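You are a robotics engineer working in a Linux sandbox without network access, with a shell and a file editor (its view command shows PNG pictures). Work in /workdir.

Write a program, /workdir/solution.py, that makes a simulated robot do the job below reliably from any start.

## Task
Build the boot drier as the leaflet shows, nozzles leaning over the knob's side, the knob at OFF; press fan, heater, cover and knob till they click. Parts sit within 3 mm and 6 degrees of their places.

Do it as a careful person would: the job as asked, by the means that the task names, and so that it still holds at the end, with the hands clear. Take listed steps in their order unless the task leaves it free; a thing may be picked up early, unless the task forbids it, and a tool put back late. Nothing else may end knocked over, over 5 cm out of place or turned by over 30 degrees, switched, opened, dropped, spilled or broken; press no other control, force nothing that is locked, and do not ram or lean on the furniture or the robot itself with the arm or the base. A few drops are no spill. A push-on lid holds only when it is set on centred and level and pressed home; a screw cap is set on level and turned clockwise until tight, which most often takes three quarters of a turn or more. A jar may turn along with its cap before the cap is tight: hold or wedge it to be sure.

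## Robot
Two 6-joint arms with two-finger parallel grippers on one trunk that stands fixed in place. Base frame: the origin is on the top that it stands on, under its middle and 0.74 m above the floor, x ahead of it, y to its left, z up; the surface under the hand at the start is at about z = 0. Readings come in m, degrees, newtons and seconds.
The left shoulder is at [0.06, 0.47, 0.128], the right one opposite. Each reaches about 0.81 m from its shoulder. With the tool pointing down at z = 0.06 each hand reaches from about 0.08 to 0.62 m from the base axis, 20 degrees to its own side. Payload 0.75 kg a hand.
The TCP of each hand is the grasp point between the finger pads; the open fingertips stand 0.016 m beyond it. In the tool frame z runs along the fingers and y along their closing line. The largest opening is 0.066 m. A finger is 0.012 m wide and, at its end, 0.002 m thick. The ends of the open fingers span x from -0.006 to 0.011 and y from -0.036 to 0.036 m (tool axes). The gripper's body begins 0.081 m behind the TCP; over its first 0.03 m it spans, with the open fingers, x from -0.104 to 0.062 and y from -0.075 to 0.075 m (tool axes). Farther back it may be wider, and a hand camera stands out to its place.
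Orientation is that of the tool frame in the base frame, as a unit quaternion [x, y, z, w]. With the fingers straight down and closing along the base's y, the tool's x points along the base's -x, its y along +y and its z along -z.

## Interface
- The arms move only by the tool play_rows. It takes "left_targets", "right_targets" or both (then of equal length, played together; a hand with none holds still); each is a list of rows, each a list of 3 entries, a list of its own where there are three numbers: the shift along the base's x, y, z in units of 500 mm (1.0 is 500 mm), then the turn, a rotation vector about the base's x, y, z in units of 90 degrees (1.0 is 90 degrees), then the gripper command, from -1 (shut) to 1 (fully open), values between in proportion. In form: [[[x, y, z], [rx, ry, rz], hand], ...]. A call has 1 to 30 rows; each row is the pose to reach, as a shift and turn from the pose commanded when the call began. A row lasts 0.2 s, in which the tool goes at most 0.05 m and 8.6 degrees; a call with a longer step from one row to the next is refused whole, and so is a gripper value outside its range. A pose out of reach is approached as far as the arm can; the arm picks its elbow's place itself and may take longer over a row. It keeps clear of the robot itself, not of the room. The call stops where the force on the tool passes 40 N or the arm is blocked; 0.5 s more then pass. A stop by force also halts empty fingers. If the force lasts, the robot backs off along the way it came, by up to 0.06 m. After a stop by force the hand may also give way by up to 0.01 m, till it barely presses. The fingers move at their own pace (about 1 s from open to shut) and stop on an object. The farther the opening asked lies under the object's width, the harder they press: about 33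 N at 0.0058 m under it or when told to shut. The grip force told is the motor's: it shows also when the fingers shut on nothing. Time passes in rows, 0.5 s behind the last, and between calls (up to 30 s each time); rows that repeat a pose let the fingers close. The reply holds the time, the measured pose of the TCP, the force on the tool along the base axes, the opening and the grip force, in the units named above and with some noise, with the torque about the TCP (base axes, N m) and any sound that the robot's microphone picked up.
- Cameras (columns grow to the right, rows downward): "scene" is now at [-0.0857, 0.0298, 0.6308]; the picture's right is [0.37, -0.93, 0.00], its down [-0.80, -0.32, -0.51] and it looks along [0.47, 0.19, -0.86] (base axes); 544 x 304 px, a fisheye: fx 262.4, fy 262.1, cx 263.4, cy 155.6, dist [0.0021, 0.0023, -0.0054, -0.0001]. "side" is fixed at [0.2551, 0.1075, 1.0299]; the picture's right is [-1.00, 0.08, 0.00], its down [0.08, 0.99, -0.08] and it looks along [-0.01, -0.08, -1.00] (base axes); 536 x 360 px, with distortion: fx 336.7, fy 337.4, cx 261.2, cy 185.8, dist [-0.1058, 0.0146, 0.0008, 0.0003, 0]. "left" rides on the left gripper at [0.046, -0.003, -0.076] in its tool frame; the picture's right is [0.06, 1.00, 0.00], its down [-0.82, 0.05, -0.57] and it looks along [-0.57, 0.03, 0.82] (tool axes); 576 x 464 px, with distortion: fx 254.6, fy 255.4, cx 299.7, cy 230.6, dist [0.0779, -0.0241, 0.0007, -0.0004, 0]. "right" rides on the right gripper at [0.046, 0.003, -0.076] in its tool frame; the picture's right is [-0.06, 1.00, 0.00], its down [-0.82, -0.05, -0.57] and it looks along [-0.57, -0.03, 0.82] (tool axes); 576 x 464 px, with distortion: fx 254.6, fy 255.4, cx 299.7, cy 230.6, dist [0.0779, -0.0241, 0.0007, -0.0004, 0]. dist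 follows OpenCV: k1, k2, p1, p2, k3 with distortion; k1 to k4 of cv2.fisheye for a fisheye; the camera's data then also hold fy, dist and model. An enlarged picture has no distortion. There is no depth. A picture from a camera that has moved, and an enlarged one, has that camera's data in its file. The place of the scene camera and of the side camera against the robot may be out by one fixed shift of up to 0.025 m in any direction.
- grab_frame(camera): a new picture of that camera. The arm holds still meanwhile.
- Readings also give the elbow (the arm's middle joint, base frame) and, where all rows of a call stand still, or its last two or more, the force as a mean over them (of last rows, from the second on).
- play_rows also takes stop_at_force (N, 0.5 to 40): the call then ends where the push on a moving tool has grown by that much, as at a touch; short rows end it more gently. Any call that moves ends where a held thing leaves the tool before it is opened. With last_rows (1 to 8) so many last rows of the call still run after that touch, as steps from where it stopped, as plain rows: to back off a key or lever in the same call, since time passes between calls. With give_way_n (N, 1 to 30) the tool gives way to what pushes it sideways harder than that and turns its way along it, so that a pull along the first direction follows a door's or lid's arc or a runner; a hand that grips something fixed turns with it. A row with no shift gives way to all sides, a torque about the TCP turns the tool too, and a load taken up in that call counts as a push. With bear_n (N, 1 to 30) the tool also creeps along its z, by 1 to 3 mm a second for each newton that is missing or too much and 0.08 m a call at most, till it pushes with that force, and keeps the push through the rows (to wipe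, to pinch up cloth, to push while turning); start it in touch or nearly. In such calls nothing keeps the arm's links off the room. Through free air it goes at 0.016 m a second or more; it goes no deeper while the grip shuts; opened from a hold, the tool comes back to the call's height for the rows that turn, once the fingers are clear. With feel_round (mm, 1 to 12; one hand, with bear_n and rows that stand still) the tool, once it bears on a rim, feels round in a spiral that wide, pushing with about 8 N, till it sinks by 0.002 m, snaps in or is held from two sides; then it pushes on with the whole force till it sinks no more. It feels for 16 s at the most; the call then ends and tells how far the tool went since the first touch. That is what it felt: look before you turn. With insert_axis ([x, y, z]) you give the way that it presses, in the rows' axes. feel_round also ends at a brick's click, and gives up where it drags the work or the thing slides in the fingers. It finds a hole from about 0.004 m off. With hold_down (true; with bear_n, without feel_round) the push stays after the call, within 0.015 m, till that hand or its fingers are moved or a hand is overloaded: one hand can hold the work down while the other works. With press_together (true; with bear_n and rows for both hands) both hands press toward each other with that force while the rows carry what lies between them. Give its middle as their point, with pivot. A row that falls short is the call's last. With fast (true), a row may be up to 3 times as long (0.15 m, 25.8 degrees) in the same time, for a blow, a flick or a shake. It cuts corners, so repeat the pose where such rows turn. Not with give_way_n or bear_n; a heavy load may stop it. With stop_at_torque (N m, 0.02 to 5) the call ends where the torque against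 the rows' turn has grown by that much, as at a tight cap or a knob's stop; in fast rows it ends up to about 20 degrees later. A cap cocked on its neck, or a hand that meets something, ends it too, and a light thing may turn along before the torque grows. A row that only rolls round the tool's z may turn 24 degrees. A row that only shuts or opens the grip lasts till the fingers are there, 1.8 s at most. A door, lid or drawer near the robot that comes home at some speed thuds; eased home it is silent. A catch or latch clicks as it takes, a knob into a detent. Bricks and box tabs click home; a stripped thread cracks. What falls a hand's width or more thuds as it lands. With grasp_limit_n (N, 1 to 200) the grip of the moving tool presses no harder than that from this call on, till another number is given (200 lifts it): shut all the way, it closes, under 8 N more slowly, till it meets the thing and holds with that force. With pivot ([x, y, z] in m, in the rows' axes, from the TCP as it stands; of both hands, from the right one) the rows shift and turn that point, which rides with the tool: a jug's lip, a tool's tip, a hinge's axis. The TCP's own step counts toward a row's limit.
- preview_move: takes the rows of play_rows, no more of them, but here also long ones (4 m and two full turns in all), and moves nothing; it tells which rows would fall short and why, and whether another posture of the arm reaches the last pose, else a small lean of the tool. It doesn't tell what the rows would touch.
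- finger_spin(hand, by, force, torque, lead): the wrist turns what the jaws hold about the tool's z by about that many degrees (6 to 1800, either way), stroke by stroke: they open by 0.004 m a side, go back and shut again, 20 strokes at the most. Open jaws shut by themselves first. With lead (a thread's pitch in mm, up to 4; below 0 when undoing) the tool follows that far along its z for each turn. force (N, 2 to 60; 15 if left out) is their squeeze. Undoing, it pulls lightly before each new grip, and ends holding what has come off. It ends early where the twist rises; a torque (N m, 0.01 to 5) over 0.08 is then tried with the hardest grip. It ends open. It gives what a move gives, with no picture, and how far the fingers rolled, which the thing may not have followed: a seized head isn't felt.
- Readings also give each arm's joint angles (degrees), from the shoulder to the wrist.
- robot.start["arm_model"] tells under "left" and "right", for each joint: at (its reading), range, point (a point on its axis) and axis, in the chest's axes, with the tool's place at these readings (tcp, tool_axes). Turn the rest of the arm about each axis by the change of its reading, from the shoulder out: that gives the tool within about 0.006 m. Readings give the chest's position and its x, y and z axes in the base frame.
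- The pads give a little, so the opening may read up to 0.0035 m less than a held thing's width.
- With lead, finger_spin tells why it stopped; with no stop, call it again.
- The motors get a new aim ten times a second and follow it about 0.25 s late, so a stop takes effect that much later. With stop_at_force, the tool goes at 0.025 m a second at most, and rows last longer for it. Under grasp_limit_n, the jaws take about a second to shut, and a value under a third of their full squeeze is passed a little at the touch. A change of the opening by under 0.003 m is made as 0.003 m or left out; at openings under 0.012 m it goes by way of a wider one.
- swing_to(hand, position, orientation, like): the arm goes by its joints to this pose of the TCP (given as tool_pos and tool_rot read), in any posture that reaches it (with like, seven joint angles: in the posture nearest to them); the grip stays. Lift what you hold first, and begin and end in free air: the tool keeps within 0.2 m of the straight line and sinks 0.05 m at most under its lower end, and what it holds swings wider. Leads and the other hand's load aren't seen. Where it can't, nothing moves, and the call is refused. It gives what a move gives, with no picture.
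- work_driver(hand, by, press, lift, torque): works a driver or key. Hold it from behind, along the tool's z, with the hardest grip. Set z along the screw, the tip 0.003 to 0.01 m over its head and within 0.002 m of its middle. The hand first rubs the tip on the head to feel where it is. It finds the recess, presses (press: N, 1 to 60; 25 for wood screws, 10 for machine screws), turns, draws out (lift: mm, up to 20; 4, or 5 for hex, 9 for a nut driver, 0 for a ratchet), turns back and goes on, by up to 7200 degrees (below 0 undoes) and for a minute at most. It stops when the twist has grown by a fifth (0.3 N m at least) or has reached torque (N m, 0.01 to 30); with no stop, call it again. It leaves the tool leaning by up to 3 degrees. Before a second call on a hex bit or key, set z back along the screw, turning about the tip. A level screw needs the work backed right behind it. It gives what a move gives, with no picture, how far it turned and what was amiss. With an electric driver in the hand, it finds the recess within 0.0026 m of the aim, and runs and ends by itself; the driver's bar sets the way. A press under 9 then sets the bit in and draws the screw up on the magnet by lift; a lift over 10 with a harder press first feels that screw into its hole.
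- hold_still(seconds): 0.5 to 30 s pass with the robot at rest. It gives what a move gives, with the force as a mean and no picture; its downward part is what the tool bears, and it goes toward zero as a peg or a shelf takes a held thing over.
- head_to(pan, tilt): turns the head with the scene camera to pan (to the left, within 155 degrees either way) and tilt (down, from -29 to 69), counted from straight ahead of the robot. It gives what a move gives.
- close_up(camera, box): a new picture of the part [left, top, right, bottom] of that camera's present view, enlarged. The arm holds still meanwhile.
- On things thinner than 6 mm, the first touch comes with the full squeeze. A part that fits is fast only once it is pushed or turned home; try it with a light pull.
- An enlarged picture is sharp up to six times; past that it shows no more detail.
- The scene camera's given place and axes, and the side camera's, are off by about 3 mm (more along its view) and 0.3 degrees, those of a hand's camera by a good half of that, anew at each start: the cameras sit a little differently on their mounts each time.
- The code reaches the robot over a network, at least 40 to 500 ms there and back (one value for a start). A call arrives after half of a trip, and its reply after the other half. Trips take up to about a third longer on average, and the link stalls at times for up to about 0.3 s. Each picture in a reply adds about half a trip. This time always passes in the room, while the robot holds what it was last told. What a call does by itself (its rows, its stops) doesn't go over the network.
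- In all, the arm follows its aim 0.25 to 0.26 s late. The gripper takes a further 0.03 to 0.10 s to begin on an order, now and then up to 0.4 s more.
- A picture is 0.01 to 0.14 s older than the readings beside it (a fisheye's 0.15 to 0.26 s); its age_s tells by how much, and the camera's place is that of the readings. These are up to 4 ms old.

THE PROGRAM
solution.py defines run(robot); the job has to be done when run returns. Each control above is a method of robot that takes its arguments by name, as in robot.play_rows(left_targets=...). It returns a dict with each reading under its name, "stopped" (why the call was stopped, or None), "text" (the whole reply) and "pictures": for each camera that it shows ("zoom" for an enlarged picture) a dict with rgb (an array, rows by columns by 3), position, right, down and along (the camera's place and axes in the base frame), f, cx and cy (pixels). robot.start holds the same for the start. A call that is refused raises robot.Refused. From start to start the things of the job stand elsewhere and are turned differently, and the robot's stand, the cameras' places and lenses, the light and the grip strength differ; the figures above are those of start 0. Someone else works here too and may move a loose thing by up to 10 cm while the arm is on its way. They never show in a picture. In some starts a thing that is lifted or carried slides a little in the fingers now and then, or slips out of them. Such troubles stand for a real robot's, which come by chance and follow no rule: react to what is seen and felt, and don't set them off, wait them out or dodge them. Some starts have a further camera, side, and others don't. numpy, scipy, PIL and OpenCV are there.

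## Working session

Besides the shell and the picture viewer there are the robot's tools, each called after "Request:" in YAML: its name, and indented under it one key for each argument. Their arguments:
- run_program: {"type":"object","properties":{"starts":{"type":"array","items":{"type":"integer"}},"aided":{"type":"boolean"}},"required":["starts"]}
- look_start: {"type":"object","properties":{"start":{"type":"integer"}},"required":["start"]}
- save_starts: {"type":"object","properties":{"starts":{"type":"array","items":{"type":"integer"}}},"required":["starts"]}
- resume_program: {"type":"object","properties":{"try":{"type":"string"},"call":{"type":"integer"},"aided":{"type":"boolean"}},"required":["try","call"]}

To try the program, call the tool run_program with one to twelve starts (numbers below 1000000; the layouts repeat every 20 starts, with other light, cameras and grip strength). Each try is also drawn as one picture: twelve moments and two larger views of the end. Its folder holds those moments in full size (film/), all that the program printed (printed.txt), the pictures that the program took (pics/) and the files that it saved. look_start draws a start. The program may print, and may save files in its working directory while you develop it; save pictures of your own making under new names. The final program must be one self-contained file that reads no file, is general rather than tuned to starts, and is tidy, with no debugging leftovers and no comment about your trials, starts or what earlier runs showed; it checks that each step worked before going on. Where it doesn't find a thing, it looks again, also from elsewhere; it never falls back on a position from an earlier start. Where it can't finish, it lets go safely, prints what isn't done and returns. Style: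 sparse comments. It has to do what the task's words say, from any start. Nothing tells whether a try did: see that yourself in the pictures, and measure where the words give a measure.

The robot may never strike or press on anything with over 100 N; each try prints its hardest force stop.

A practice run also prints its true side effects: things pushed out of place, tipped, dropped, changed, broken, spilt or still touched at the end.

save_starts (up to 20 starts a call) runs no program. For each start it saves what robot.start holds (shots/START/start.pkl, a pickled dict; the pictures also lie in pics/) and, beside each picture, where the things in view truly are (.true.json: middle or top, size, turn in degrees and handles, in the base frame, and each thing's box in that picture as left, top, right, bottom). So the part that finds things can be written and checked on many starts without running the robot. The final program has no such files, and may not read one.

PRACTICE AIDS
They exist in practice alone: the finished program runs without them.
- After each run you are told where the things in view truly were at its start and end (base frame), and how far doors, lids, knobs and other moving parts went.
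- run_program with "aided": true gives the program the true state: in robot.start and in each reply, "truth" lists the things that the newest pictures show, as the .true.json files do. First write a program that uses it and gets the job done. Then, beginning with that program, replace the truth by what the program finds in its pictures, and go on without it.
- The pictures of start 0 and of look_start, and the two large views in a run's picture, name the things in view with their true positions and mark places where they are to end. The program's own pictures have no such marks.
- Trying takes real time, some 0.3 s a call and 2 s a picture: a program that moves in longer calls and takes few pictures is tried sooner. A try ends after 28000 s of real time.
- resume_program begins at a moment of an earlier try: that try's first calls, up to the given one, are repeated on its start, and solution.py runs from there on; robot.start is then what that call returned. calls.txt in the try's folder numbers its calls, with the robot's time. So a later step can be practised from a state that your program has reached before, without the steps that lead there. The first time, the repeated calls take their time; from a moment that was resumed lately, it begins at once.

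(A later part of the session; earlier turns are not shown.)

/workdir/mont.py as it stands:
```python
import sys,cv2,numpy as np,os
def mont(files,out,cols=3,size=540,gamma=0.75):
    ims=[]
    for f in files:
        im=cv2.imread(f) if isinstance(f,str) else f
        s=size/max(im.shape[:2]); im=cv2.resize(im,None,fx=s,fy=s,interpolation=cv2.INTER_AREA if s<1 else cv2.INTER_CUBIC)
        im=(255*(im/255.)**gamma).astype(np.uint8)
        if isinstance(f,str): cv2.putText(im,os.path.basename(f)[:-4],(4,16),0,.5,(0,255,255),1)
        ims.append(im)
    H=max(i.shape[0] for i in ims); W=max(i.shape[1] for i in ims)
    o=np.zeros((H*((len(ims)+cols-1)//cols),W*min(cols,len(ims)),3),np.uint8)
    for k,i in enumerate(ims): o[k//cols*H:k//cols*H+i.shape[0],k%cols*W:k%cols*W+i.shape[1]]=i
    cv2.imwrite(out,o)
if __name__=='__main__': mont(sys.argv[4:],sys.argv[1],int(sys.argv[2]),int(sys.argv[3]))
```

```bash
cd /workdir && cat src/a_geom.py src/b_shape.py src/d_vision.py
```

```text
import cv2
import numpy as np
from scipy.spatial.transform import Rotation

MM = 0.001
EYE = np.eye(4)
norm = np.linalg.norm


# ---------------------------------------------------------------- geometry

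def turn(vector):
    return cv2.Rodrigues(np.radians(np.array(vector, float)))[0]


def rx(a):
    c, s = np.cos(np.radians(a)), np.sin(np.radians(a))
    return np.array([[1, 0, 0], [0, c, -s], [0, s, c]])


def ry(a):
    c, s = np.cos(np.radians(a)), np.sin(np.radians(a))
    return np.array([[c, 0, s], [0, 1, 0], [-s, 0, c]])


def rz(a):
    c, s = np.cos(np.radians(a)), np.sin(np.radians(a))
    return np.array([[c, -s, 0], [s, c, 0], [0, 0, 1]])


def pose(R=np.eye(3), p=(0, 0, 0)):
    T = np.eye(4)
    T[:3, :3], T[:3, 3] = R, p
    return T


def at(x, y, z, R=np.eye(3)):
    return pose(R, np.array([x, y, z]) * MM)


def inv(T):
    return pose(T[:3, :3].T, -T[:3, :3].T @ T[:3, 3])


def apply(T, points):
    return points @ T[:3, :3].T + T[:3, 3]


def rotvec(R):
    return Rotation.from_matrix(R[:3, :3]).as_rotvec(degrees=True)


def unit(v):
    return v / np.maximum(norm(v, axis=-1, keepdims=True), 1e-12)


def shifted(T, d):
    return pose(T[:3, :3], T[:3, 3] + d)


def delta(A, B):
    """Shift (m) and turn (degrees) that take pose A to pose B."""
    return np.r_[B[:3, 3] - A[:3, 3], rotvec(B[:3, :3] @ A[:3, :3].T)]


def moved(T, d):
    return pose(turn(d[3:]) @ T[:3, :3], T[:3, 3] + d[:3])


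def tilt_of(T):
    return np.degrees(np.arccos(np.clip(T[2, 2], -1, 1)))


def yaw_of(T):
    return np.degrees(np.arctan2(T[1, 0] - T[0, 1], T[0, 0] + T[1, 1]))


# ---------------------------------------------------------------- shapes

PAINT = {name: np.log(np.array(rgb, float) + 8) for name, rgb in dict(
    dark=(72, 73, 77), black=(30, 29, 27), white=(225, 225, 220), grey=(195, 195, 188),
    steel=(120, 120, 118), vent=(95, 95, 100), orange=(235, 145, 70), red=(195, 70, 62),
    blue=(85, 130, 200), teal=(55, 150, 145), wood=(170, 130, 85), board=(75, 100, 88),
    table=(175, 165, 145)).items()}


def rect(w, d, z, x=0, y=0):
    return np.array([[x - w / 2, y - d / 2, z], [x + w / 2, y - d / 2, z],
                     [x + w / 2, y + d / 2, z], [x - w / 2, y + d / 2, z]], float)


def ring(r, z, x=0, y=0, n=24):
    a = np.arange(n) * 2 * np.pi / n
    return np.c_[x + r * np.cos(a), y + r * np.sin(a), np.full(n, z)]


class Shape:
    """A surface of flat faces, given in mm, with the edges that show in a picture."""

    def __init__(self):
        self.faces, self.edges = [], []

    def face(self, points, paint):
        p = points * MM
        normal = unit(np.cross(p - p[0], np.roll(p, -1, 0) - p[0]).sum(0))
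        self.faces += [(p[[0, k, k + 1]], normal, PAINT[paint]) for k in range(1, len(p) - 1)]
        return [(a, b, normal) for a, b in zip(p, np.roll(p, -1, 0))]

    def loft(self, paint, *rings, caps=True, soft=False):
        sides = []
        for low, high in zip(rings, rings[1:]):
            for k in range(len(low)):
                sides += self.face(np.array([low[k - 1], low[k], high[k], high[k - 1]]), paint)
        if caps:
            sides += self.face(rings[0][::-1], paint) + self.face(rings[-1], paint)
        seen = {}
        for a, b, normal in sides:
            other = seen.pop((b.tobytes(), a.tobytes()), None)
            if other is None:
                seen[a.tobytes(), b.tobytes()] = normal
            elif np.cross(normal, other) @ (b - a) > 1e-9:
                self.edges.append((a, b, normal, other, not soft and normal @ other < 0.95))
        return self

    def mark(self, paint, points):
        self.edges += [(a, b, n, n, True) for a, b, n in self.face(points, paint)]
        return self

    def done(self):
        self.tris, self.normals, self.paints = map(np.array, zip(*self.faces))
        self.a, self.b, self.left, self.right, self.sharp = map(np.array, zip(*self.edges))
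        self.corners = np.unique(self.tris.reshape(-1, 3), axis=0)
        self.middle = (self.corners.min(0) + self.corners.max(0)) / 2
        self.radius = norm(self.corners - self.middle, axis=1).max()
        return self


# ---------------------------------------------------------------- fitting shapes to pictures

OPPONENT = np.array([[1 / 3, 1 / 3, 1 / 3], [1, -1, 0], [0.5, 0.5, -1]], np.float32)


class View:
    """An undistorted picture and the pose of its camera."""

    def __init__(self, picture, camera):
        self.rgb = picture['rgb']
        self.f, self.c = picture['f'], np.array([picture['cx'], picture['cy']])
        self.size = np.array(self.rgb.shape[1::-1])
        self.camera = camera
        self.blurred = {}

    def smooth(self, sigma):
        if sigma not in self.blurred:
            self.blurred[sigma] = cv2.GaussianBlur(self.rgb.astype(np.float32), (0, 0), sigma)
        return self.blurred[sigma]

    def local(self, points):
        return (points - self.camera[:3, 3]) @ self.camera[:3, :3]

    def project(self, points):
        p = self.local(points)
        return self.f * p[..., :2] / np.maximum(p[..., 2:], 1e-3) + self.c

    def rays(self, uv):
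        return np.concatenate([(uv - self.c) / self.f, np.ones_like(uv[..., :1])], -1)

    def on_level(self, uv, z):
        d = self.rays(np.asarray(uv, float)) @ self.camera[:3, :3].T
        return self.camera[:3, 3] + d * (z - self.camera[2, 3]) / d[..., 2:]

    def inside(self, uv, margin=3):
        return ((uv > margin) & (uv < self.size - 1 - margin)).all(-1)

    def sample(self, uv, sigma):
        return cv2.remap(self.smooth(sigma), uv.astype(np.float32), None, cv2.INTER_LINEAR,
                         borderMode=cv2.BORDER_REPLICATE)

    def cast(self, scene, uv):
        """Depth, expected log colour and index in the scene of what these pixels show."""
        rays = self.rays(uv).astype(np.float32)
        nearness = np.zeros(len(uv), np.float32)
        colour = np.tile(PAINT['table'], (len(uv), 1))
        owner = np.full(len(uv), -1)
        for index, (shape, T) in enumerate(scene):
            centre = self.local(apply(T, shape.middle))
            close = np.flatnonzero(norm(np.cross(unit(rays), centre), axis=1) < shape.radius)
            if not len(close):
                continue
            normals = shape.normals @ T[:3, :3].T
            tris = self.local(apply(T, shape.tris))
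            sides = np.cross(tris[:, [1, 2, 0]], tris[:, [2, 0, 1]])
            volume = (sides[:, 0] * tris[:, 0]).sum(1)
            front = np.flatnonzero(volume < -1e-13)
            if not len(front):
                continue
            sides = (sides[front] / volume[front, None, None]).astype(np.float32)
            u, v, w = (rays[close] @ sides[:, k].T for k in range(3))
            hits = np.where(np.minimum(np.minimum(u, v), w) >= 0, u + v + w, 0)
            first = hits.argmax(1)
            near = hits[np.arange(len(close)), first]
            won = near > nearness[close]
            rows, face = close[won], front[first[won]]
            shade = np.log(0.5 + 0.5 * np.clip(normals[face, 2], -0.3, 1))
            nearness[rows], owner[rows] = near[won], index
            colour[rows] = shape.paints[face] + shade[:, None]
        return 1 / np.maximum(nearness, 1e-3), colour, owner


class Outline:
    """Points on the edges of a shape that a view should show, with the expected colour step."""

    def __init__(self, view, shape, T, others=(), count=500, reach=1.5, margin=3):
        eye = apply(inv(T), view.camera[:3, 3])
        left = ((eye - shape.a) * shape.left).sum(1) > 0
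        right = ((eye - shape.a) * shape.right).sum(1) > 0
        edge = np.flatnonzero((left != right) | (left & shape.sharp))
        span = shape.b[edge] - shape.a[edge]
        sight = (shape.a[edge] + shape.b[edge]) / 2 - eye
        length = norm(np.cross(span, unit(sight)), axis=1) / np.maximum(norm(sight, axis=1), 0.04)
        ends = np.cumsum(length * view.f)
        marks = np.arange(0.5, ends[-1], max(2.5, ends[-1] / (8 * count)))
        k = np.searchsorted(ends, marks)
        along = 1 - (ends[k] - marks) / (length[k] * view.f)
        points = shape.a[edge[k]] + along[:, None] * span[k]
        world = apply(T, points)
        keep = np.flatnonzero(view.inside(view.project(world), margin) & (view.local(world)[:, 2] > 0.02))
        keep = keep[::max(1, len(keep) // (2 * count))]
        self.view, self.edge, self.along = view, edge[k[keep]], along[keep]
        self.points, self.tangents = points[keep], unit(span[k[keep]])
        scene = [(shape, T), *others]
        world = apply(T, self.points + 0.1 * MM * (shape.left + shape.right)[self.edge])
        depth = view.cast(scene, view.project(world))[0]
        self.keep(depth > view.local(world)[:, 2] - 1.0 * MM)
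        uv, normal = self.project(T)
        _, colour, owner = view.cast(scene, np.r_[uv + reach * normal, uv - reach * normal])
        n = len(uv)
        self.step = ((colour[:n] - colour[n:]) @ OPPONENT.T).astype(np.float32)
        self.trust = (self.step ** 2).sum(1) / ((self.step ** 2).sum(1) + 0.12)
        own = (owner[:n] == 0) | (owner[n:] == 0)
        self.keep(own & ((owner[:n] != owner[n:]) | (self.trust > 1e-3) | (shape.left != shape.right).any(1)[self.edge]
                         & (np.abs(shape.left @ T[2, :3]) < 0.5)[self.edge] & (np.abs(shape.right @ T[2, :3]) < 0.5)[self.edge]))

    def keep(self, mask):
        for name, value in vars(self).items():
            if isinstance(value, np.ndarray):
                setattr(self, name, value[mask])

    def project(self, T):
        uv = self.view.project(apply(T, self.points))
        t = unit(self.view.project(apply(T, self.points + 0.1 * MM * self.tangents)) - uv)
        return uv, np.c_[t[:, 1], -t[:, 0]]

    def rate(self, step):
        """How well seen colour steps (points x places x 3) agree with the expected ones, 0 to 1."""
        size = np.sqrt((step * step).sum(-1)) + 1e-6
        cos = np.einsum('nsk,nk->ns', step, unit(self.step)) / size
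        trust = self.trust[:, None]
        strength = size * size / (size * size + (0.05 + 0.12 * norm(self.step, axis=1)[:, None]) ** 2)
        return strength * ((1 - trust) * 0.7 + trust * np.maximum(cos, 0) ** 2)

    def match(self, T, window):
        """The likeliest edge across each point: its offset in pixels and its weight."""
        uv, normal = self.project(T)
        sigma, stride = (1.0, 1.0) if window < 8 else (2.0, 2.0)
        half = int(2 * window / stride) + 4
        offsets = np.arange(-half, half + 1) * stride
        line = uv[:, None] + offsets[:, None] * normal[:, None]
        side = 1.5 * sigma * np.c_[-normal[:, 1], normal[:, 0]][:, None]
        a, b = self.view.sample(line + side, sigma), self.view.sample(line - side, sigma)
        profile = (a + b + self.view.sample(line, sigma)) / 3
        slope = norm(profile[:, 2:] - profile[:, :-2], axis=2)
        before, peak, after = slope[:, :-2], slope[:, 1:-1], slope[:, 2:]
        logs = np.log(profile + 8) @ OPPONENT.T
        skew = norm(a - b, axis=2)[:, 2:-2] / (1.5 * peak + 1)
        rate = self.rate(logs[:, 4:] - logs[:, :-4]) / (1 + (2 * skew) ** 2)
        rate *= (peak >= before) & (peak > after) & self.view.inside(line[:, 2:-2], 2)
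        best = (rate * np.exp(-0.5 * (offsets[2:-2] / window) ** 2)).argmax(1)
        rows = np.arange(len(uv))
        before, peak, after = before[rows, best], peak[rows, best], after[rows, best]
        fine = np.clip(0.5 * (after - before) / np.maximum(2 * peak - before - after, 1e-6), -1, 1)
        return offsets[2:-2][best] + fine * stride, rate[rows, best]

    def jacobian(self, T):
        """Pixels across each edge per shift (m) and turn (degrees) of the shape."""
        world = apply(T, self.points)
        p, normal = self.view.local(world), self.project(T)[1]
        g = np.c_[normal, -(normal * p[:, :2]).sum(1) / p[:, 2]] * self.view.f / p[:, 2:]
        g = g @ self.view.camera[:3, :3].T
        return np.c_[g, np.radians(np.cross(world - T[:3, 3], g))]

    def scan(self, T, radius, stride):
        """The mean rating of the outline for each shift of it in the picture."""
        uv, normal = self.project(T)
        steps = np.arange(-int(radius / stride), int(radius / stride) + 1) * stride
        shifts = np.stack(np.meshgrid(steps, steps), -1).reshape(-1, 2)
        places, reach = uv[:, None] + shifts, (0.8 * stride + 0.5) * normal[:, None]
        sigma = max(1.0, round(0.5 * stride))
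        a, b = self.view.sample(places + reach, sigma), self.view.sample(places - reach, sigma)
        rate = self.rate(np.log((a + 8) / (b + 8)) @ OPPONENT.T)
        return shifts, (rate * self.trust[:, None]).sum(0) / (self.trust.sum() + 1)


def weights(shift, turn_by):
    """The information of a pose known to so many mm and degrees (numbers or triples)."""
    return np.diag(1 / np.r_[np.ones(3) * shift * MM, np.ones(3) * turn_by] ** 2)


class Fit:
    """A shape's pose refined from a guess, held by a prior (pose and information)."""

    def __init__(self, views, shape, T, others=(), prior=None, windows=(8, 5, 3, 2, 1.5), count=400):
        mean, known = prior or (T, weights(30, 30))
        self.T, self.score, self.seen, self.information = T, 0.0, 0, known
        for k, window in enumerate(windows):
            if k % 2 == 0:
                outlines = [Outline(view, shape, T, others, count) for view in views]
                outlines = [o for o in outlines if len(o.points) > 5]
                if not outlines:
                    return
            offset, rate = map(np.concatenate, zip(*(o.match(T, window) for o in outlines)))
            J = np.concatenate([o.jacobian(T) for o in outlines])
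            trust = np.concatenate([o.trust for o in outlines])
            share = min(1, 60 / len(J)) / max(0.5, window / 3) ** 2
            pull, d = delta(T, mean), np.zeros(6)
            for width in (1.5, 1, 0.7, 0.5, 0.4):
                w = share * rate * (0.25 + trust) / (1 + ((offset - J @ d) / (width * window)) ** 2) ** 2
                H = J.T @ (J * w[:, None])
                d = np.linalg.solve(H + known, J.T @ (w * offset) + known @ pull)
            T = moved(T, d)
        good = rate * np.exp(-0.5 * ((offset - J @ d) / max(1.0, 0.5 * window)) ** 2)
        self.T, self.information, self.outlines = T, H + known, outlines
        self.seen, self.score = len(J), (good * trust).sum() / (trust.sum() + 1)


def search(views, shape, guesses, others, prior, radius, keep=3):
    """Slides each guess over the first view by up to radius (m) and refines the best places."""
    view, found = views[0], []
    for T in guesses:
        depth = max(view.local(apply(T, shape.middle))[2], 0.08)
        pixels = radius * view.f / depth
        stride = max(2.0, pixels / 14)
        outline = Outline(view, shape, T, others, 110, stride)
        if len(outline.points) < 10:
            continue
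        depth = np.median(view.local(apply(T, outline.points))[:, 2])
        shifts, score = outline.scan(T, pixels, stride)
        for _ in range(keep):
            k = score.argmax()
            aside = view.camera[:3, :2] @ shifts[k] * depth / view.f
            found.append((score[k], shifted(T, aside), stride))
            score[norm(shifts - shifts[k], axis=1) < 2.5 * stride] = 0
    found.sort(key=lambda f: -f[0])
    fits = [Fit(views, shape, T, others, prior, (2 * stride, 1.4 * stride, stride, 3), 150)
            for _, T, stride in found[:keep]]
    best = max(fits, key=lambda f: f.score).T if fits else guesses[0]
    return Fit(views, shape, best, others, prior, (4, 3, 2, 1.5))
```

```bash
cd /workdir && cat pm.py && cat P.json && cat v/truth.txt | head -80
```

```text
# parametric models for measuring
exec(open('/workdir/src/a_geom.py').read()); exec(open('/workdir/src/b_shape.py').read()); exec(open('/workdir/src/d_vision.py').read())
import pickle,time
from types import SimpleNamespace as NS
from mont import mont
def frame(s,paint,x,w,d,t,z0,z1,lead=0,lz=2,y=0):
    s.loft(paint,rect(w,d,z0-1,x,y),rect(w,d,z0,x,y)+0,rect(w,d,z1,x,y),rect(w-2*t,d-2*t,z1,x,y),rect(w-2*t-2*lead,d-2*t-2*lead,z1-lz,x,y),rect(w-2*t-2*lead,d-2*t-2*lead,z0,x,y),rect(w-2*t-2*lead,d-2*t-2*lead,z0-1,x,y),caps=False)
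def case(p):
    s=Shape()
    s.loft('dark',rect(215.2,p.D,0),rect(215.2,p.D,p.h),rect(215.2-2*p.t0,p.D-2*p.t0,p.h),rect(215.2-2*p.t,p.D-2*p.t,p.h-p.tz),rect(215.2-2*p.t,p.D-2*p.t,p.fl))
    s.loft('dark',*[rect(216-i,p.cd-i,z,0,-p.D/2-p.cd/2) for i,z in[(0,0),(0,p.ch-2),(1.2,p.ch-.6),(4,p.ch)]],soft=True)
    frame(s,'grey',p.sx,p.sw,p.sd,p.st,p.fl,p.sh,p.lead,p.lz)
    frame(s,'grey',p.px,p.pw,p.pd,p.st,p.fl,p.ph,p.lead,p.lz)
    s.loft('steel',ring(p.mr,p.fl,p.mx),ring(p.mr,p.mh,p.mx),caps=False); s.mark('white',ring(p.mr,p.mh,p.mx))
    s.loft('steel',ring(p.r,p.mh,p.mx,n=12),ring(p.r,p.fh-2,p.mx,n=12),ring(p.r2,p.fh,p.mx,n=12),soft=True); s.mark('white',ring(p.r2,p.fh+.02,p.mx,n=12))
    s.loft('steel',ring(p.r,p.ch,p.kx,p.ky,n=12),ring(p.r,p.kh-2,p.kx,p.ky,n=12),ring(p.r2,p.kh,p.kx,p.ky,n=12),soft=True); s.mark('white',ring(p.r2,p.kh+.02,p.kx,p.ky,n=12))
    return s.done()
def stripes(s,paint,x,n,pitch,w,z0,z1):
    for sg in(1,-1):
        for k in range(n):
            y=(k-(n-1)/2)*pitch
            s.mark(paint,np.array([[x,y-w/2,z0],[x,y+w/2,z0],[x,y+w/2,z1],[x,y-w/2,z1]])*[sg,sg,1])
def heater(p):
    s=Shape().loft('red',rect(18-2*p.c,56-2*p.c,0),rect(18,56,p.cz),rect(18,56,p.h))
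    stripes(s,'white',p.x,14,p.pitch,p.w,p.z0,p.z1); return s.done()
def filt(p):
    s=Shape().loft('blue',rect(p.t-2,70,0),rect(p.t,72,2),rect(p.t,72,p.h))
    stripes(s,'grey',p.x,16,p.pitch,p.w,p.z0,p.z1); return s.done()
def fan(p):
    s=Shape().loft('orange',ring(p.r,0,n=36),ring(p.r,p.t,n=36))
    s.loft('orange',ring(p.hr,p.t),ring(p.hr,p.h-p.cz),ring(p.hr-p.c,p.h))
    for k in range(12):
        s.loft('orange',*[rect(p.r1-p.r0,p.bt,z,(p.r0+p.r1)/2)@rz(30*k).T for z in(p.t,p.bh)])
    return s.done()
def knob(p):
    s=Shape().loft('white',ring(15,0,n=32),ring(15,p.h-p.cz,n=32),ring(15-p.c,p.h,n=32))
    s.mark('red',rect(p.x1-p.x0,p.w,p.h+.3,-(p.x0+p.x1)/2)); return s.done()
def tube(p):
    o=[rect(36-2*p.c,28-2*p.c,0),rect(36,28,p.cz),rect(36,28,110-p.cz),rect(36-2*p.c,28-2*p.c,110),rect(36-2*p.t,28-2*p.t,110),rect(36-2*p.t,28-2*p.t,0)]
    return Shape().loft('teal',*o,o[0],caps=False).done()
def cover(p):
    s=Shape().loft('white',rect(216,92,0),rect(216,92,p.t))
    for x in(-p.x,p.x):
        frame(s,'grey',x,p.w,p.d,p.st,p.t,p.h,p.lead,p.lz)
        for k in range(5): s.mark('vent',rect(p.vw,p.vd,p.vz,x+(k-2)*p.vp))
    s.loft('white',*[rect(p.hw-i,p.hd-i,z) for i,z in[(0,p.t),(0,p.hh-2),(1.2,p.hh-.6),(4,p.hh)]],soft=True)
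    return s.done()
def nozzle(p):
    s=Shape().loft('dark',rect(p.w,p.d,0),rect(p.w,p.d,p.h))
    prof=np.array([[-p.d/2+p.y0,p.h],[p.d/2-p.y0,p.h],[p.ya,p.za],[p.yb,p.zb],[p.yc,p.zc],[p.yd,p.zd],[p.ye,p.ze],[p.yf,p.zf]])
    mid=prof.mean(0)
    t=unit(np.roll(prof,-1,0)-prof); n=np.c_[-t[:,1],t[:,0]]; m=n+np.roll(n,1,0); m=m/(1+(n*np.roll(n,1,0)).sum(1))[:,None]
    s.loft('dark',*[np.c_[np.full(len(prof),x),prof+m*i] for x,i in[(-p.bw/2,p.b),(-p.bw/2+.3*p.b,.3*p.b),(-p.bw/2+p.b,0),(p.bw/2-p.b,0),(p.bw/2-.3*p.b,.3*p.b),(p.bw/2,p.b)]],soft=True)
    for k in range(5):
        q=rect(p.sw,p.s1-p.s0,0,(k-2)*p.sp,(p.s0+p.s1)/2); q[:,2]=[p.sz0,p.sz0,p.sz1,p.sz1]; s.mark('orange',q)
    return s.done()
P=dict(
 case=dict(h=55,D=92,t0=2.5,t=4,tz=4,fl=6,cd=50,ch=30,sx=-72,sw=15.2,sd=79.5,st=1.5,sh=25,lead=1.5,lz=4,px=62,pw=25.6,pd=63.6,ph=22,mr=16,mx=-8,mh=16,r=3,r2=2,fh=31,kx=60,ky=-70,kh=42),
 heater=dict(c=1,cz=2,h=34,x=9.2,pitch=3.4,w=1.6,z0=14,z1=30),
 filt=dict(t=7.5,h=35,x=4,pitch=4,w=2.4,z0=5,z1=31),
 fan=dict(r=28,t=2.5,hr=8,h=29,c=1,cz=1,r0=13,r1=29,bt=1.6,bh=15),
 knob=dict(h=18,c=1.5,cz=1.5,x0=2,x1=13.5,w=3),
 tube=dict(c=1,cz=2.5,t=2.5),
 cover=dict(t=3,x=60,w=43,d=35,st=2,h=23,lead=.5,lz=3,vw=3,vd=22,vp=6,vz=3.2,hw=36,hd=12,hh=19),
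 nozzle=dict(w=43,d=35,h=18,y0=0.5,ya=17.5,za=32,yb=6,zb=50,yc=-20,zc=66,yd=-33,zd=68,ye=-38,ze=63,yf=-37,zf=55,bw=42,b=2,sw=4,sp=7,s0=-34,s1=-22,sz0=68.3,sz1=67))
B=dict(case=case,heater=heater,filt=filt,fan=fan,knob=knob,tube=tube,cover=cover,nozzle=nozzle)
import os,json
if os.path.exists('/workdir/P.json'):
    for k,v in json.load(open('/workdir/P.json')).items(): P[k].update({a:b for a,b in v.items() if a in P[k]})
def camof(p): return pose(np.c_[p['right'],p['down'],p['along']],p['position'])
def ortho(T):
    u,_,v=np.linalg.svd(T[:3,:3]); return pose(u@v,T[:3,3])
def draw(view,shape,T,others=(),s=2,img=None,col=None):
    im=cv2.resize(view.rgb[:,:,::-1],None,fx=s,fy=s,interpolation=cv2.INTER_CUBIC) if img is None else img
    o=Outline(view,shape,T,others,700)
    if len(o.points)<2: return im
    uv,n=o.project(T); off,rate=o.match(T,2)
    for p,of,r in zip(uv,off,rate):
        cv2.circle(im,tuple(np.round(((p+.5)*s-.5)*8).astype(int).tolist()),int(6*s),col or((0,255,0) if abs(of)<1.2 and r>.25 else (255,0,255)),-1,cv2.LINE_AA,3)
    return im

def finger(sg):
    secs=[(16,-3.5,7,0,1.5),(-36,-24,21,5.3,26),(-47,-29,29,6.5,28),(-58,-22,26,7,28),(-75,-20,20,7,28)]
    rings=[rect(x1-x0,y1-y0,z,(x0+x1)/2,sg*(y0+y1)/2) for z,x0,x1,y0,y1 in secs[::-1]]
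    return Shape().loft('black',*rings).done()
FING={sg:finger(sg) for sg in(1,-1)}
def fingers(T,gap): return [(FING[sg],T@at(0,sg*gap/2*1000,0)) for sg in(1,-1)]
def meas(r,h): return pose(Rotation.from_quat(r[h+'_tool_rot']).as_matrix(),r[h+'_tool_pos'])
{"case": {"h": 55.0, "D": 91.2, "t0": 2.4, "t": 3.6, "tz": 2.4, "fl": 10, "cd": 52.4, "ch": 27.5, "sx": -72, "sw": 15.2, "sd": 79.2, "st": 1.5, "sh": 28, "lead": 1.5, "lz": 3, "px": 62, "pw": 25.2, "pd": 63.2, "ph": 24, "mr": 16, "mx": -8, "mh": 18, "r": 3, "r2": 1.5, "fh": 35, "kx": 60, "ky": -70, "kh": 44}, "heater": {"c": 0.378, "cz": 0.57, "h": 34.0, "x": 9.446, "pitch": 3.407, "w": 1.544, "z0": 13.2, "z1": 30.765}, "fan": {"r": 29.0, "t": 2.955, "hr": 8.015, "h": 29.003, "c": 0.978, "cz": 1.078, "r0": 13.966, "r1": 28.49, "bt": 1.701, "bh": 14.972}, "knob": {"h": 19.538, "c": 1.515, "cz": 1.578, "x0": 1.712, "x1": 13.665, "w": 2.809}, "cover": {"t": 3.0, "x": 59.991, "w": 42.936, "d": 34.852, "st": 1.436, "h": 25.829, "lead": 1.517, "lz": 3.319, "vw": 3.585, "vd": 19.956, "vp": 5.998, "vz": 3.88, "hw": 35.797, "hd": 11.817, "hh": 20.089}, "tube": {"c": 1.208, "cz": 2.36, "t": 3.005}, "nozzle": {"w": 43.0, "d": 35.012, "h": 21.299, "y0": -0.767, "ya": 17.712, "za": 35.146, "yb": 8.328, "zb": 51.581, "yc": -19.58, "zc": 67.929, "yd": -32.81, "zd": 68.025, "ye": -37.555, "ze": 58.707, "yf": -36.745, "zf": 55.769, "bw": 42.743, "b": 3.051, "sw": 4.142, "sp": 7.009, "s0": -32.686, "s1": -20.53, "sz0": 68.179, "sz1": 68.085}}[(304, 544, 3), (304, 544, 3), (304, 544, 3), (304, 544, 3), (304, 544, 3), (304, 544, 3), (304, 544, 3), (304, 544, 3), (304, 544, 3), (304, 544, 3)]
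[(304, 544, 3), (304, 544, 3), (304, 544, 3), (304, 544, 3), (304, 544, 3), (304, 544, 3), (304, 544, 3), (304, 544, 3), (304, 544, 3), (304, 544, 3)]
[(360, 536, 3), (360, 536, 3), (360, 536, 3), (360, 536, 3), (360, 536, 3), (360, 536, 3), (360, 536, 3), (360, 536, 3), (360, 536, 3), (360, 536, 3)]
[(360, 536, 3), (360, 536, 3), (360, 536, 3), (360, 536, 3), (360, 536, 3), (360, 536, 3), (360, 536, 3), (360, 536, 3), (360, 536, 3), (360, 536, 3)]
start 0
    air filter [0.41, 0.19, 0.024] [0.008, 0.072, 0.035] -90.0 0
    air tube [0.374, -0.266, 0.061] [0.036, 0.028, 0.11] -155.0 0
    air tube [0.446, -0.273, 0.061] [0.036, 0.028, 0.11] 100.0 0
    drier case [0.269, 0.042, 0.034] [0.216, 0.147, 0.055] 23.0 0
    drier cover [0.34, -0.165, 0.022] [0.216, 0.092, 0.032] 0.0 0
    drier kit board [0.34, 0.025, 0.008] [0.7, 0.27, 0.016] -90.0 0
    drier leaflet [0.613, 0.127, 0.133] [0.42, 0.193, 0.265] -94.0 0
    fan wheel [0.231, 0.214, 0.021] [0.058, 0.058, 0.029] 120.0 0
    heater block [0.378, 0.248, 0.015] [0.018, 0.056, 0.034] -178.0 90
    timer knob [0.305, 0.273, 0.015] [0.03, 0.03, 0.018] -54.0 0
    toe nozzle [0.234, -0.273, 0.04] [0.043, 0.056, 0.068] -96.0 0
    toe nozzle [0.455, 0.272, 0.04] [0.043, 0.056, 0.068] 17.0 0
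start 1
    air filter [0.41, 0.19, 0.024] [0.008, 0.072, 0.035] -90.0 0
    air tube [0.208, -0.04, 0.061] [0.036, 0.028, 0.11] -78.0 0
    air tube [0.447, -0.257, 0.061] [0.036, 0.028, 0.11] 94.0 0
    drier case [0.32, 0.025, 0.034] [0.216, 0.147, 0.055] -90.0 0
    drier cover [0.34, -0.165, 0.022] [0.216, 0.092, 0.032] 0.0 0
    drier kit board [0.34, 0.025, 0.008] [0.7, 0.27, 0.016] -90.0 0
    drier leaflet [0.603, 0.022, 0.133] [0.42, 0.193, 0.265] -92.0 0
    fan wheel [0.318, 0.195, 0.021] [0.058, 0.058, 0.029] 149.0 0
    heater block [0.269, 0.298, 0.015] [0.018, 0.056, 0.034] -180.0 90
    timer knob [0.195, 0.311, 0.013] [0.03, 0.03, 0.018] -142.0 15
    toe nozzle [0.296, -0.273, 0.04] [0.043, 0.056, 0.068] 74.0 0
    toe nozzle [0.371, 0.307, 0.04] [0.043, 0.056, 0.068] 78.0 0
start 2
    air filter [0.41, 0.19, 0.024] [0.008, 0.072, 0.035] -90.0 0
    air tube [0.341, -0.256, 0.061] [0.036, 0.028, 0.11] -46.0 0
    air tube [0.438, -0.265, 0.061] [0.036, 0.028, 0.11] -80.0 0
    drier case [0.287, 0.061, 0.034] [0.216, 0.147, 0.055] 171.0 0
    drier cover [0.34, -0.165, 0.022] [0.216, 0.092, 0.032] 0.0 0
    drier kit board [0.34, 0.025, 0.008] [0.7, 0.27, 0.016] -90.0 0
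    drier leaflet [0.6, 0.069, 0.133] [0.42, 0.193, 0.265] -92.0 0
    fan wheel [0.255, 0.212, 0.021] [0.058, 0.058, 0.029] 28.0 0
    heater block [0.423, 0.252, 0.015] [0.018, 0.056, 0.034] 175.0 90
    timer knob [0.23, 0.332, 0.015] [0.03, 0.03, 0.018] 45.0 0
    toe nozzle [0.194, -0.275, 0.039] [0.043, 0.056, 0.068] 167.0 16
    toe nozzle [0.428, 0.335, 0.04] [0.043, 0.056, 0.068] -108.0 0
start 3
    air filter [0.41, 0.19, 0.024] [0.008, 0.072, 0.035] -90.0 0
    air tube [0.274, -0.281, 0.061] [0.036, 0.028, 0.11] 111.0 0
    air tube [0.45, -0.27, 0.061] [0.036, 0.028, 0.11] 120.0 0
    drier case [0.313, 0.077, 0.034] [0.216, 0.147, 0.055] -178.0 0
    drier cover [0.34, -0.165, 0.022] [0.216, 0.092, 0.032] 0.0 0
    drier kit board [0.34, 0.025, 0.008] [0.7, 0.27, 0.016] -90.0 0
    drier leaflet [0.6, 0.073, 0.133] [0.42, 0.193, 0.265] -90.0 0
    fan wheel [0.248, 0.221, 0.021] [0.058, 0.058, 0.029] 116.0 0
    heater block [0.41, 0.25, 0.023] [0.018, 0.056, 0.034] -90.0 0
    timer knob [0.325, 0.286, 0.015] [0.03, 0.03, 0.018] 118.0 0
    toe nozzle [0.19, -0.274, 0.038] [0.043, 0.056, 0.068] 157.0 13
    toe nozzle [0.413, 0.329, 0.04] [0.043, 0.056, 0.068] 95.0 0
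start 4
    air filter [0.41, 0.24, 0.024] [0.008, 0.072, 0.035] -90.0 0
    air tube [0.324, -0.217, 0.061] [0.036, 0.028, 0.11] 70.0 0
    air tube [0.43, -0.23, 0.061] [0.036, 0.028, 0.11] -90.0 0
    drier case [0.267, 0.033, 0.032] [0.216, 0.147, 0.055] -1.0 1
    drier cover [0.34, -0.115, 0.022] [0.216, 0.092, 0.032] 0.0 0
    drier kit board [0.34, 0.075, 0.008] [0.7, 0.27, 0.016] -90.0 0
    drier leaflet [0.596, 0.07, 0.133] [0.42, 0.193, 0.265] -91.0 0
    fan wheel [0.262, 0.299, 0.021] [0.058, 0.058, 0.029] -141.0 0
    heater block [0.41, 0.3, 0.023] [0.018, 0.056, 0.034] -90.0 0
    timer knob [0.248, 0.185, 0.015] [0.03, 0.03, 0.018] 61.0 0
    toe nozzle [0.26, -0.23, 0.04] [0.043, 0.056, 0.068] -90.0 0
    toe nozzle [0.352, 0.351, 0.04] [0.043, 0.056, 0.068] -99.0 0
start 5
    air filter [0.36, 0.14, 0.024] [0.008, 0.072, 0.035] -90.0 0
    air tube [0.287, -0.321, 0.061] [0.036, 0.028, 0.11] -18.0 0
    air tube [0.399, -0.327, 0.061] [0.036, 0.028, 0.11] -18.0 0
    drier case [0.27, -0.026, 0.034] [0.216, 0.147, 0.055] -15.0 0
    drier cover [0.29, -0.215, 0.022] [0.216, 0.092, 0.032] 0.0 0
    drier kit board [0.29, -0.025, 0.008] [0.7, 0.27, 0.016] -90.0 0
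    drier leaflet [0.557, 0.065, 0.133] [0.42, 0.193, 0.265] -95.0 0
    fan wheel [0.208, 0.178, 0.021] [0.058, 0.058, 0.029] 19.0 0
    heater block [0.205, 0.255, 0.015] [0.018, 0.056, 0.034] -165.0 90
    timer knob [0.293, 0.219, 0.015] [0.03, 0.03, 0.018] 162.0 0
```

```bash
cd /workdir && sed -n 80,300p v/truth.txt | grep -v "board\|filter" | cut -c1-100 | sed 's/\[0.[0-9]*, 0.[0-9]*, 0.[0-9]*\] \(-\?[0-9.]*\) \([0-9]*\)$/\1 \2/' ; ls start0/pics shots/0 shots/0/pics v | head -100
```

```text
    timer knob [0.293, 0.219, 0.015] 162.0 0
    toe nozzle [0.182, -0.323, 0.04] 105.0 0
    toe nozzle [0.387, 0.212, 0.04] -3.0 0
start 6
    air tube [0.367, -0.266, 0.061] 123.0 0
    air tube [0.43, -0.28, 0.061] -90.0 0
    drier case [0.32, 0.025, 0.034] -90.0 0
    drier cover [0.38, -0.155, 0.022] 5.0 0
    drier leaflet [0.615, -0.001, 0.133] -89.0 0
    fan wheel [0.273, 0.191, 0.021] -24.0 0
    heater block [0.426, 0.248, 0.015] -176.0 90
    timer knob [0.22, 0.27, 0.015] -65.0 0
    toe nozzle [0.224, -0.26, 0.04] 32.0 0
    toe nozzle [0.295, 0.327, 0.04] -89.0 0
start 7
    air tube [0.137, -0.157, 0.018] -10.0 90
    air tube [0.357, -0.256, 0.061] 117.0 0
    drier case [0.269, 0.081, 0.032] -170.0 1
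    drier cover [0.355, -0.105, 0.022] 175.0 0
    drier leaflet [0.617, -0.048, 0.133] -89.0 0
    fan wheel [0.285, 0.22, 0.021] -90.0 0
    heater block [0.41, 0.25, 0.023] -90.0 0
    timer knob [0.211, 0.22, 0.015] 79.0 0
    toe nozzle [0.26, -0.28, 0.04] -90.0 0
    toe nozzle [0.366, 0.32, 0.04] 25.0 0
start 8
    air tube [0.339, -0.282, 0.061] 57.0 0
    air tube [0.395, -0.256, 0.061] 90.0 0
    drier case [0.253, 0.03, 0.032] 4.0 1
    drier cover [0.34, -0.165, 0.022] 0.0 0
    drier leaflet [0.611, 0.071, 0.133] -86.0 0
    fan wheel [0.193, 0.318, 0.019] 118.0 9
    heater block [0.282, 0.226, 0.015] -176.0 90
    timer knob [0.329, 0.317, 0.015] 95.0 0
    toe nozzle [0.212, -0.253, 0.04] -80.0 0
    toe nozzle [0.441, 0.318, 0.04] -35.0 0
start 9
    air tube [0.324, -0.278, 0.061] -55.0 0
    air tube [0.387, -0.274, 0.061] -109.0 0
    drier case [0.32, 0.025, 0.034] -90.0 0
    drier cover [0.34, -0.165, 0.022] 0.0 0
    drier leaflet [0.595, 0.113, 0.133] -90.0 0
    fan wheel [0.334, 0.262, 0.021] 172.0 0
    heater block [0.198, 0.131, 0.014] -180.0 88
    timer knob [0.304, 0.328, 0.015] 0.0 0
    toe nozzle [0.194, -0.283, 0.038] 9.0 15
    toe nozzle [0.44, 0.31, 0.04] -63.0 0
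start 10
    air tube [0.132, -0.203, 0.014] -69.0 90
    air tube [0.254, -0.285, 0.061] 5.0 0
    drier case [0.32, 0.025, 0.034] -90.0 0
    drier cover [0.34, -0.165, 0.022] 0.0 0
    drier leaflet [0.618, 0.048, 0.133] -90.0 0
    fan wheel [0.314, 0.249, 0.021] -179.0 0
    heater block [0.41, 0.25, 0.023] -90.0 0
    timer knob [0.223, 0.286, 0.015] 27.0 0
    toe nozzle [0.164, -0.016, 0.018] -60.0 70
    toe nozzle [0.339, 0.326, 0.04] 27.0 0
start 11
    air tube [0.365, -0.242, 0.061] 11.0 0
    air tube [0.43, -0.28, 0.061] -90.0 0
    drier case [0.22, 0.038, 0.034] -59.0 4
    drier cover [0.34, -0.165, 0.022] 0.0 0
    drier leaflet [0.609, -0.058, 0.133] -92.0 0
    fan wheel [0.201, 0.245, 0.02] -38.0 12
    heater block [0.395, 0.253, 0.015] -179.0 90
    timer knob [0.294, 0.285, 0.015] 17.0 0
    toe nozzle [0.26, -0.28, 0.04] -90.0 0
    toe nozzle [0.394, 0.317, 0.04] -123.0 0
start 12
    air tube [0.327, -0.272, 0.061] 33.0 0
    air tube [0.383, -0.257, 0.061] 81.0 0
    drier case [0.311, 0.043, 0.034] 130.0 0
    drier cover [0.34, -0.165, 0.022] 0.0 0
    drier leaflet [0.612, -0.037, 0.133] -93.0 0
    fan wheel [0.243, 0.222, 0.021] 97.0 0
    heater block [0.344, 0.246, 0.015] 178.0 90
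    timer knob [0.199, 0.287, 0.014] -135.0 20
    toe nozzle [0.253, -0.255, 0.04] -172.0 0
    toe nozzle [0.379, 0.326, 0.04] -48.0 0
start 13
    air tube [0.274, -0.3, 0.061] -10.0 0
    air tube [0.348, -0.303, 0.061] -45.0 0
    drier case [0.27, -0.025, 0.034] -90.0 0
    drier cover [0.29, -0.215, 0.022] 0.0 0
    drier leaflet [0.541, -0.004, 0.133] -89.0 0
    fan wheel [0.167, 0.155, 0.021] -5.0 0
    heater block [0.272, 0.125, 0.015] -173.0 90
    timer knob [0.148, 0.272, 0.014] 126.0 19
    toe nozzle [0.178, -0.314, 0.04] 85.0 0
    toe nozzle [0.341, 0.277, 0.04] 134.0 0
start 14
    air tube [0.087, -0.078, 0.014] 78.0 90
    air tube [0.395, -0.291, 0.061] 169.0 0
    drier case [0.27, -0.025, 0.034] -90.0 0
    drier cover [0.29, -0.215, 0.022] 0.0 0
    drier leaflet [0.559, -0.053, 0.133] -92.0 0
    fan wheel [0.189, 0.174, 0.021] -10.0 0
    heater block [0.401, 0.208, 0.015] -24.0 90
    timer knob [0.262, 0.12, 0.015] 160.0 0
    toe nozzle [0.18, -0.3, 0.04] 87.0 0
    toe nozzle [0.341, 0.276, 0.04] 50.0 0
start 15
    air tube [0.294, -0.268, 0.061] 47.0 0
    air tube [0.435, -0.256, 0.061] -175.0 0
    drier case [0.244, 0.055, 0.032] 175.0 1
    drier cover [0.37, -0.135, 0.022] -164.0 0
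    drier leaflet [0.613, 0.026, 0.133] -87.0 0
    fan wheel [0.194, 0.278, 0.019] -83.0 9
    heater block [0.302, 0.232, 0.015] 178.0 90
    timer knob [0.249, 0.165, 0.015] 6.0 0
    toe nozzle [0.207, -0.263, 0.04] -28.0 0
    toe nozzle [0.405, 0.32, 0.04] -90.0 0
start 16
    air tube [0.355, -0.28, 0.061] -90.0 0
    air tube [0.43, -0.28, 0.061] -90.0 0
    drier case [0.228, 0.021, 0.032] -158.0 1
    drier cover [0.34, -0.165, 0.022] 0.0 0
    drier leaflet [0.605, 0.019, 0.133] -91.0 0
    fan wheel [0.238, 0.329, 0.021] 34.0 0
    heater block [0.215, 0.24, 0.015] 168.0 90
    timer knob [0.349, 0.262, 0.015] -115.0 0
    toe nozzle [0.189, -0.282, 0.038] -4.0 11
    toe nozzle [0.405, 0.32, 0.04] -90.0 0
start 17
    air tube [0.33, -0.199, 0.061] 136.0 0
    air tube [0.43, -0.23, 0.061] -90.0 0
    drier case [0.311, 0.101, 0.034] -168.0 0
    drier cover [0.341, -0.072, 0.022] 171.0 0
    drier leaflet [0.612, 0.107, 0.133] -94.0 0
    fan wheel [0.207, 0.27, 0.021] -59.0 0
    heater block [0.453, 0.303, 0.015] -10.0 90
    timer knob [0.303, 0.33, 0.015] 172.0 0
    toe nozzle [0.26, -0.23, 0.04] -90.0 0
    toe nozzle [0.376, 0.368, 0.04] -29.0 0
start 18
    air tube [0.207, 0.013, 0.061] -24.0 0
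    air tube [0.315, -0.226, 0.061] -84.0 0
    drier case [0.32, 0.075, 0.034] -90.0 0
    drier cover [0.34, -0.115, 0.022] 0.0 0
    drier leaflet [0.602, 0.113, 0.133] -89.0 0
    fan wheel [0.293, 0.326, 0.021] -111.0 0
    heater block [0.231, 0.214, 0.015] 178.0 90
    timer knob [0.209, 0.336, 0.015] -66.0 0
    toe nozzle [0.225, -0.217, 0.04] -172.0 0
    toe nozzle [0.405, 0.37, 0.04] -90.0 0
start 19
    air tube [0.144, -0.259, 0.018] 17.0 90
    air tube [0.405, -0.272, 0.061] -30.0 0
    drier case [0.265, 0.018, 0.034] -24.0 2
    drier cover [0.34, -0.165, 0.022] 0.0 0
    drier leaflet [0.607, 0.113, 0.133] -87.0 0
    fan wheel [0.317, 0.186, 0.021] -118.0 0
    heater block [0.214, 0.251, 0.015] 177.0 90
    timer knob [0.339, 0.296, 0.015] 18.0 0
    toe nozzle [0.293, -0.269, 0.04] -33.0 0
    toe nozzle [0.428, 0.279, 0.04] 56.0 0
shots/0:
pics
start.pkl

shots/0/pics:
000_left.json
000_left.png
000_left.true.json
000_right.json
000_right.png
000_right.true.json
000_scene.json
000_scene.png
000_scene.true.json
000_side.json
000_side.png
000_side.true.json

start0/pics:
000_left.json
000_left.png
000_right.json
000_right.png
000_scene.json
000_scene.png
000_side.json
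000_side.png

v:
W_case.pkl
W_cover.pkl
W_fan.pkl
W_heater.pkl
W_knob.pkl
W_nozzle.pkl
W_tube.pkl
a.png
b.png
c.png
cal6.pkl
leaf.png
scene0.png
scene10.png
side0.png
side10.png
truth.txt
views_case.pkl
views_cover.pkl
views_fan.pkl
views_filt.pkl
views_heater.pkl
views_knob.pkl
views_nozzle.pkl
views_tube.pkl
```

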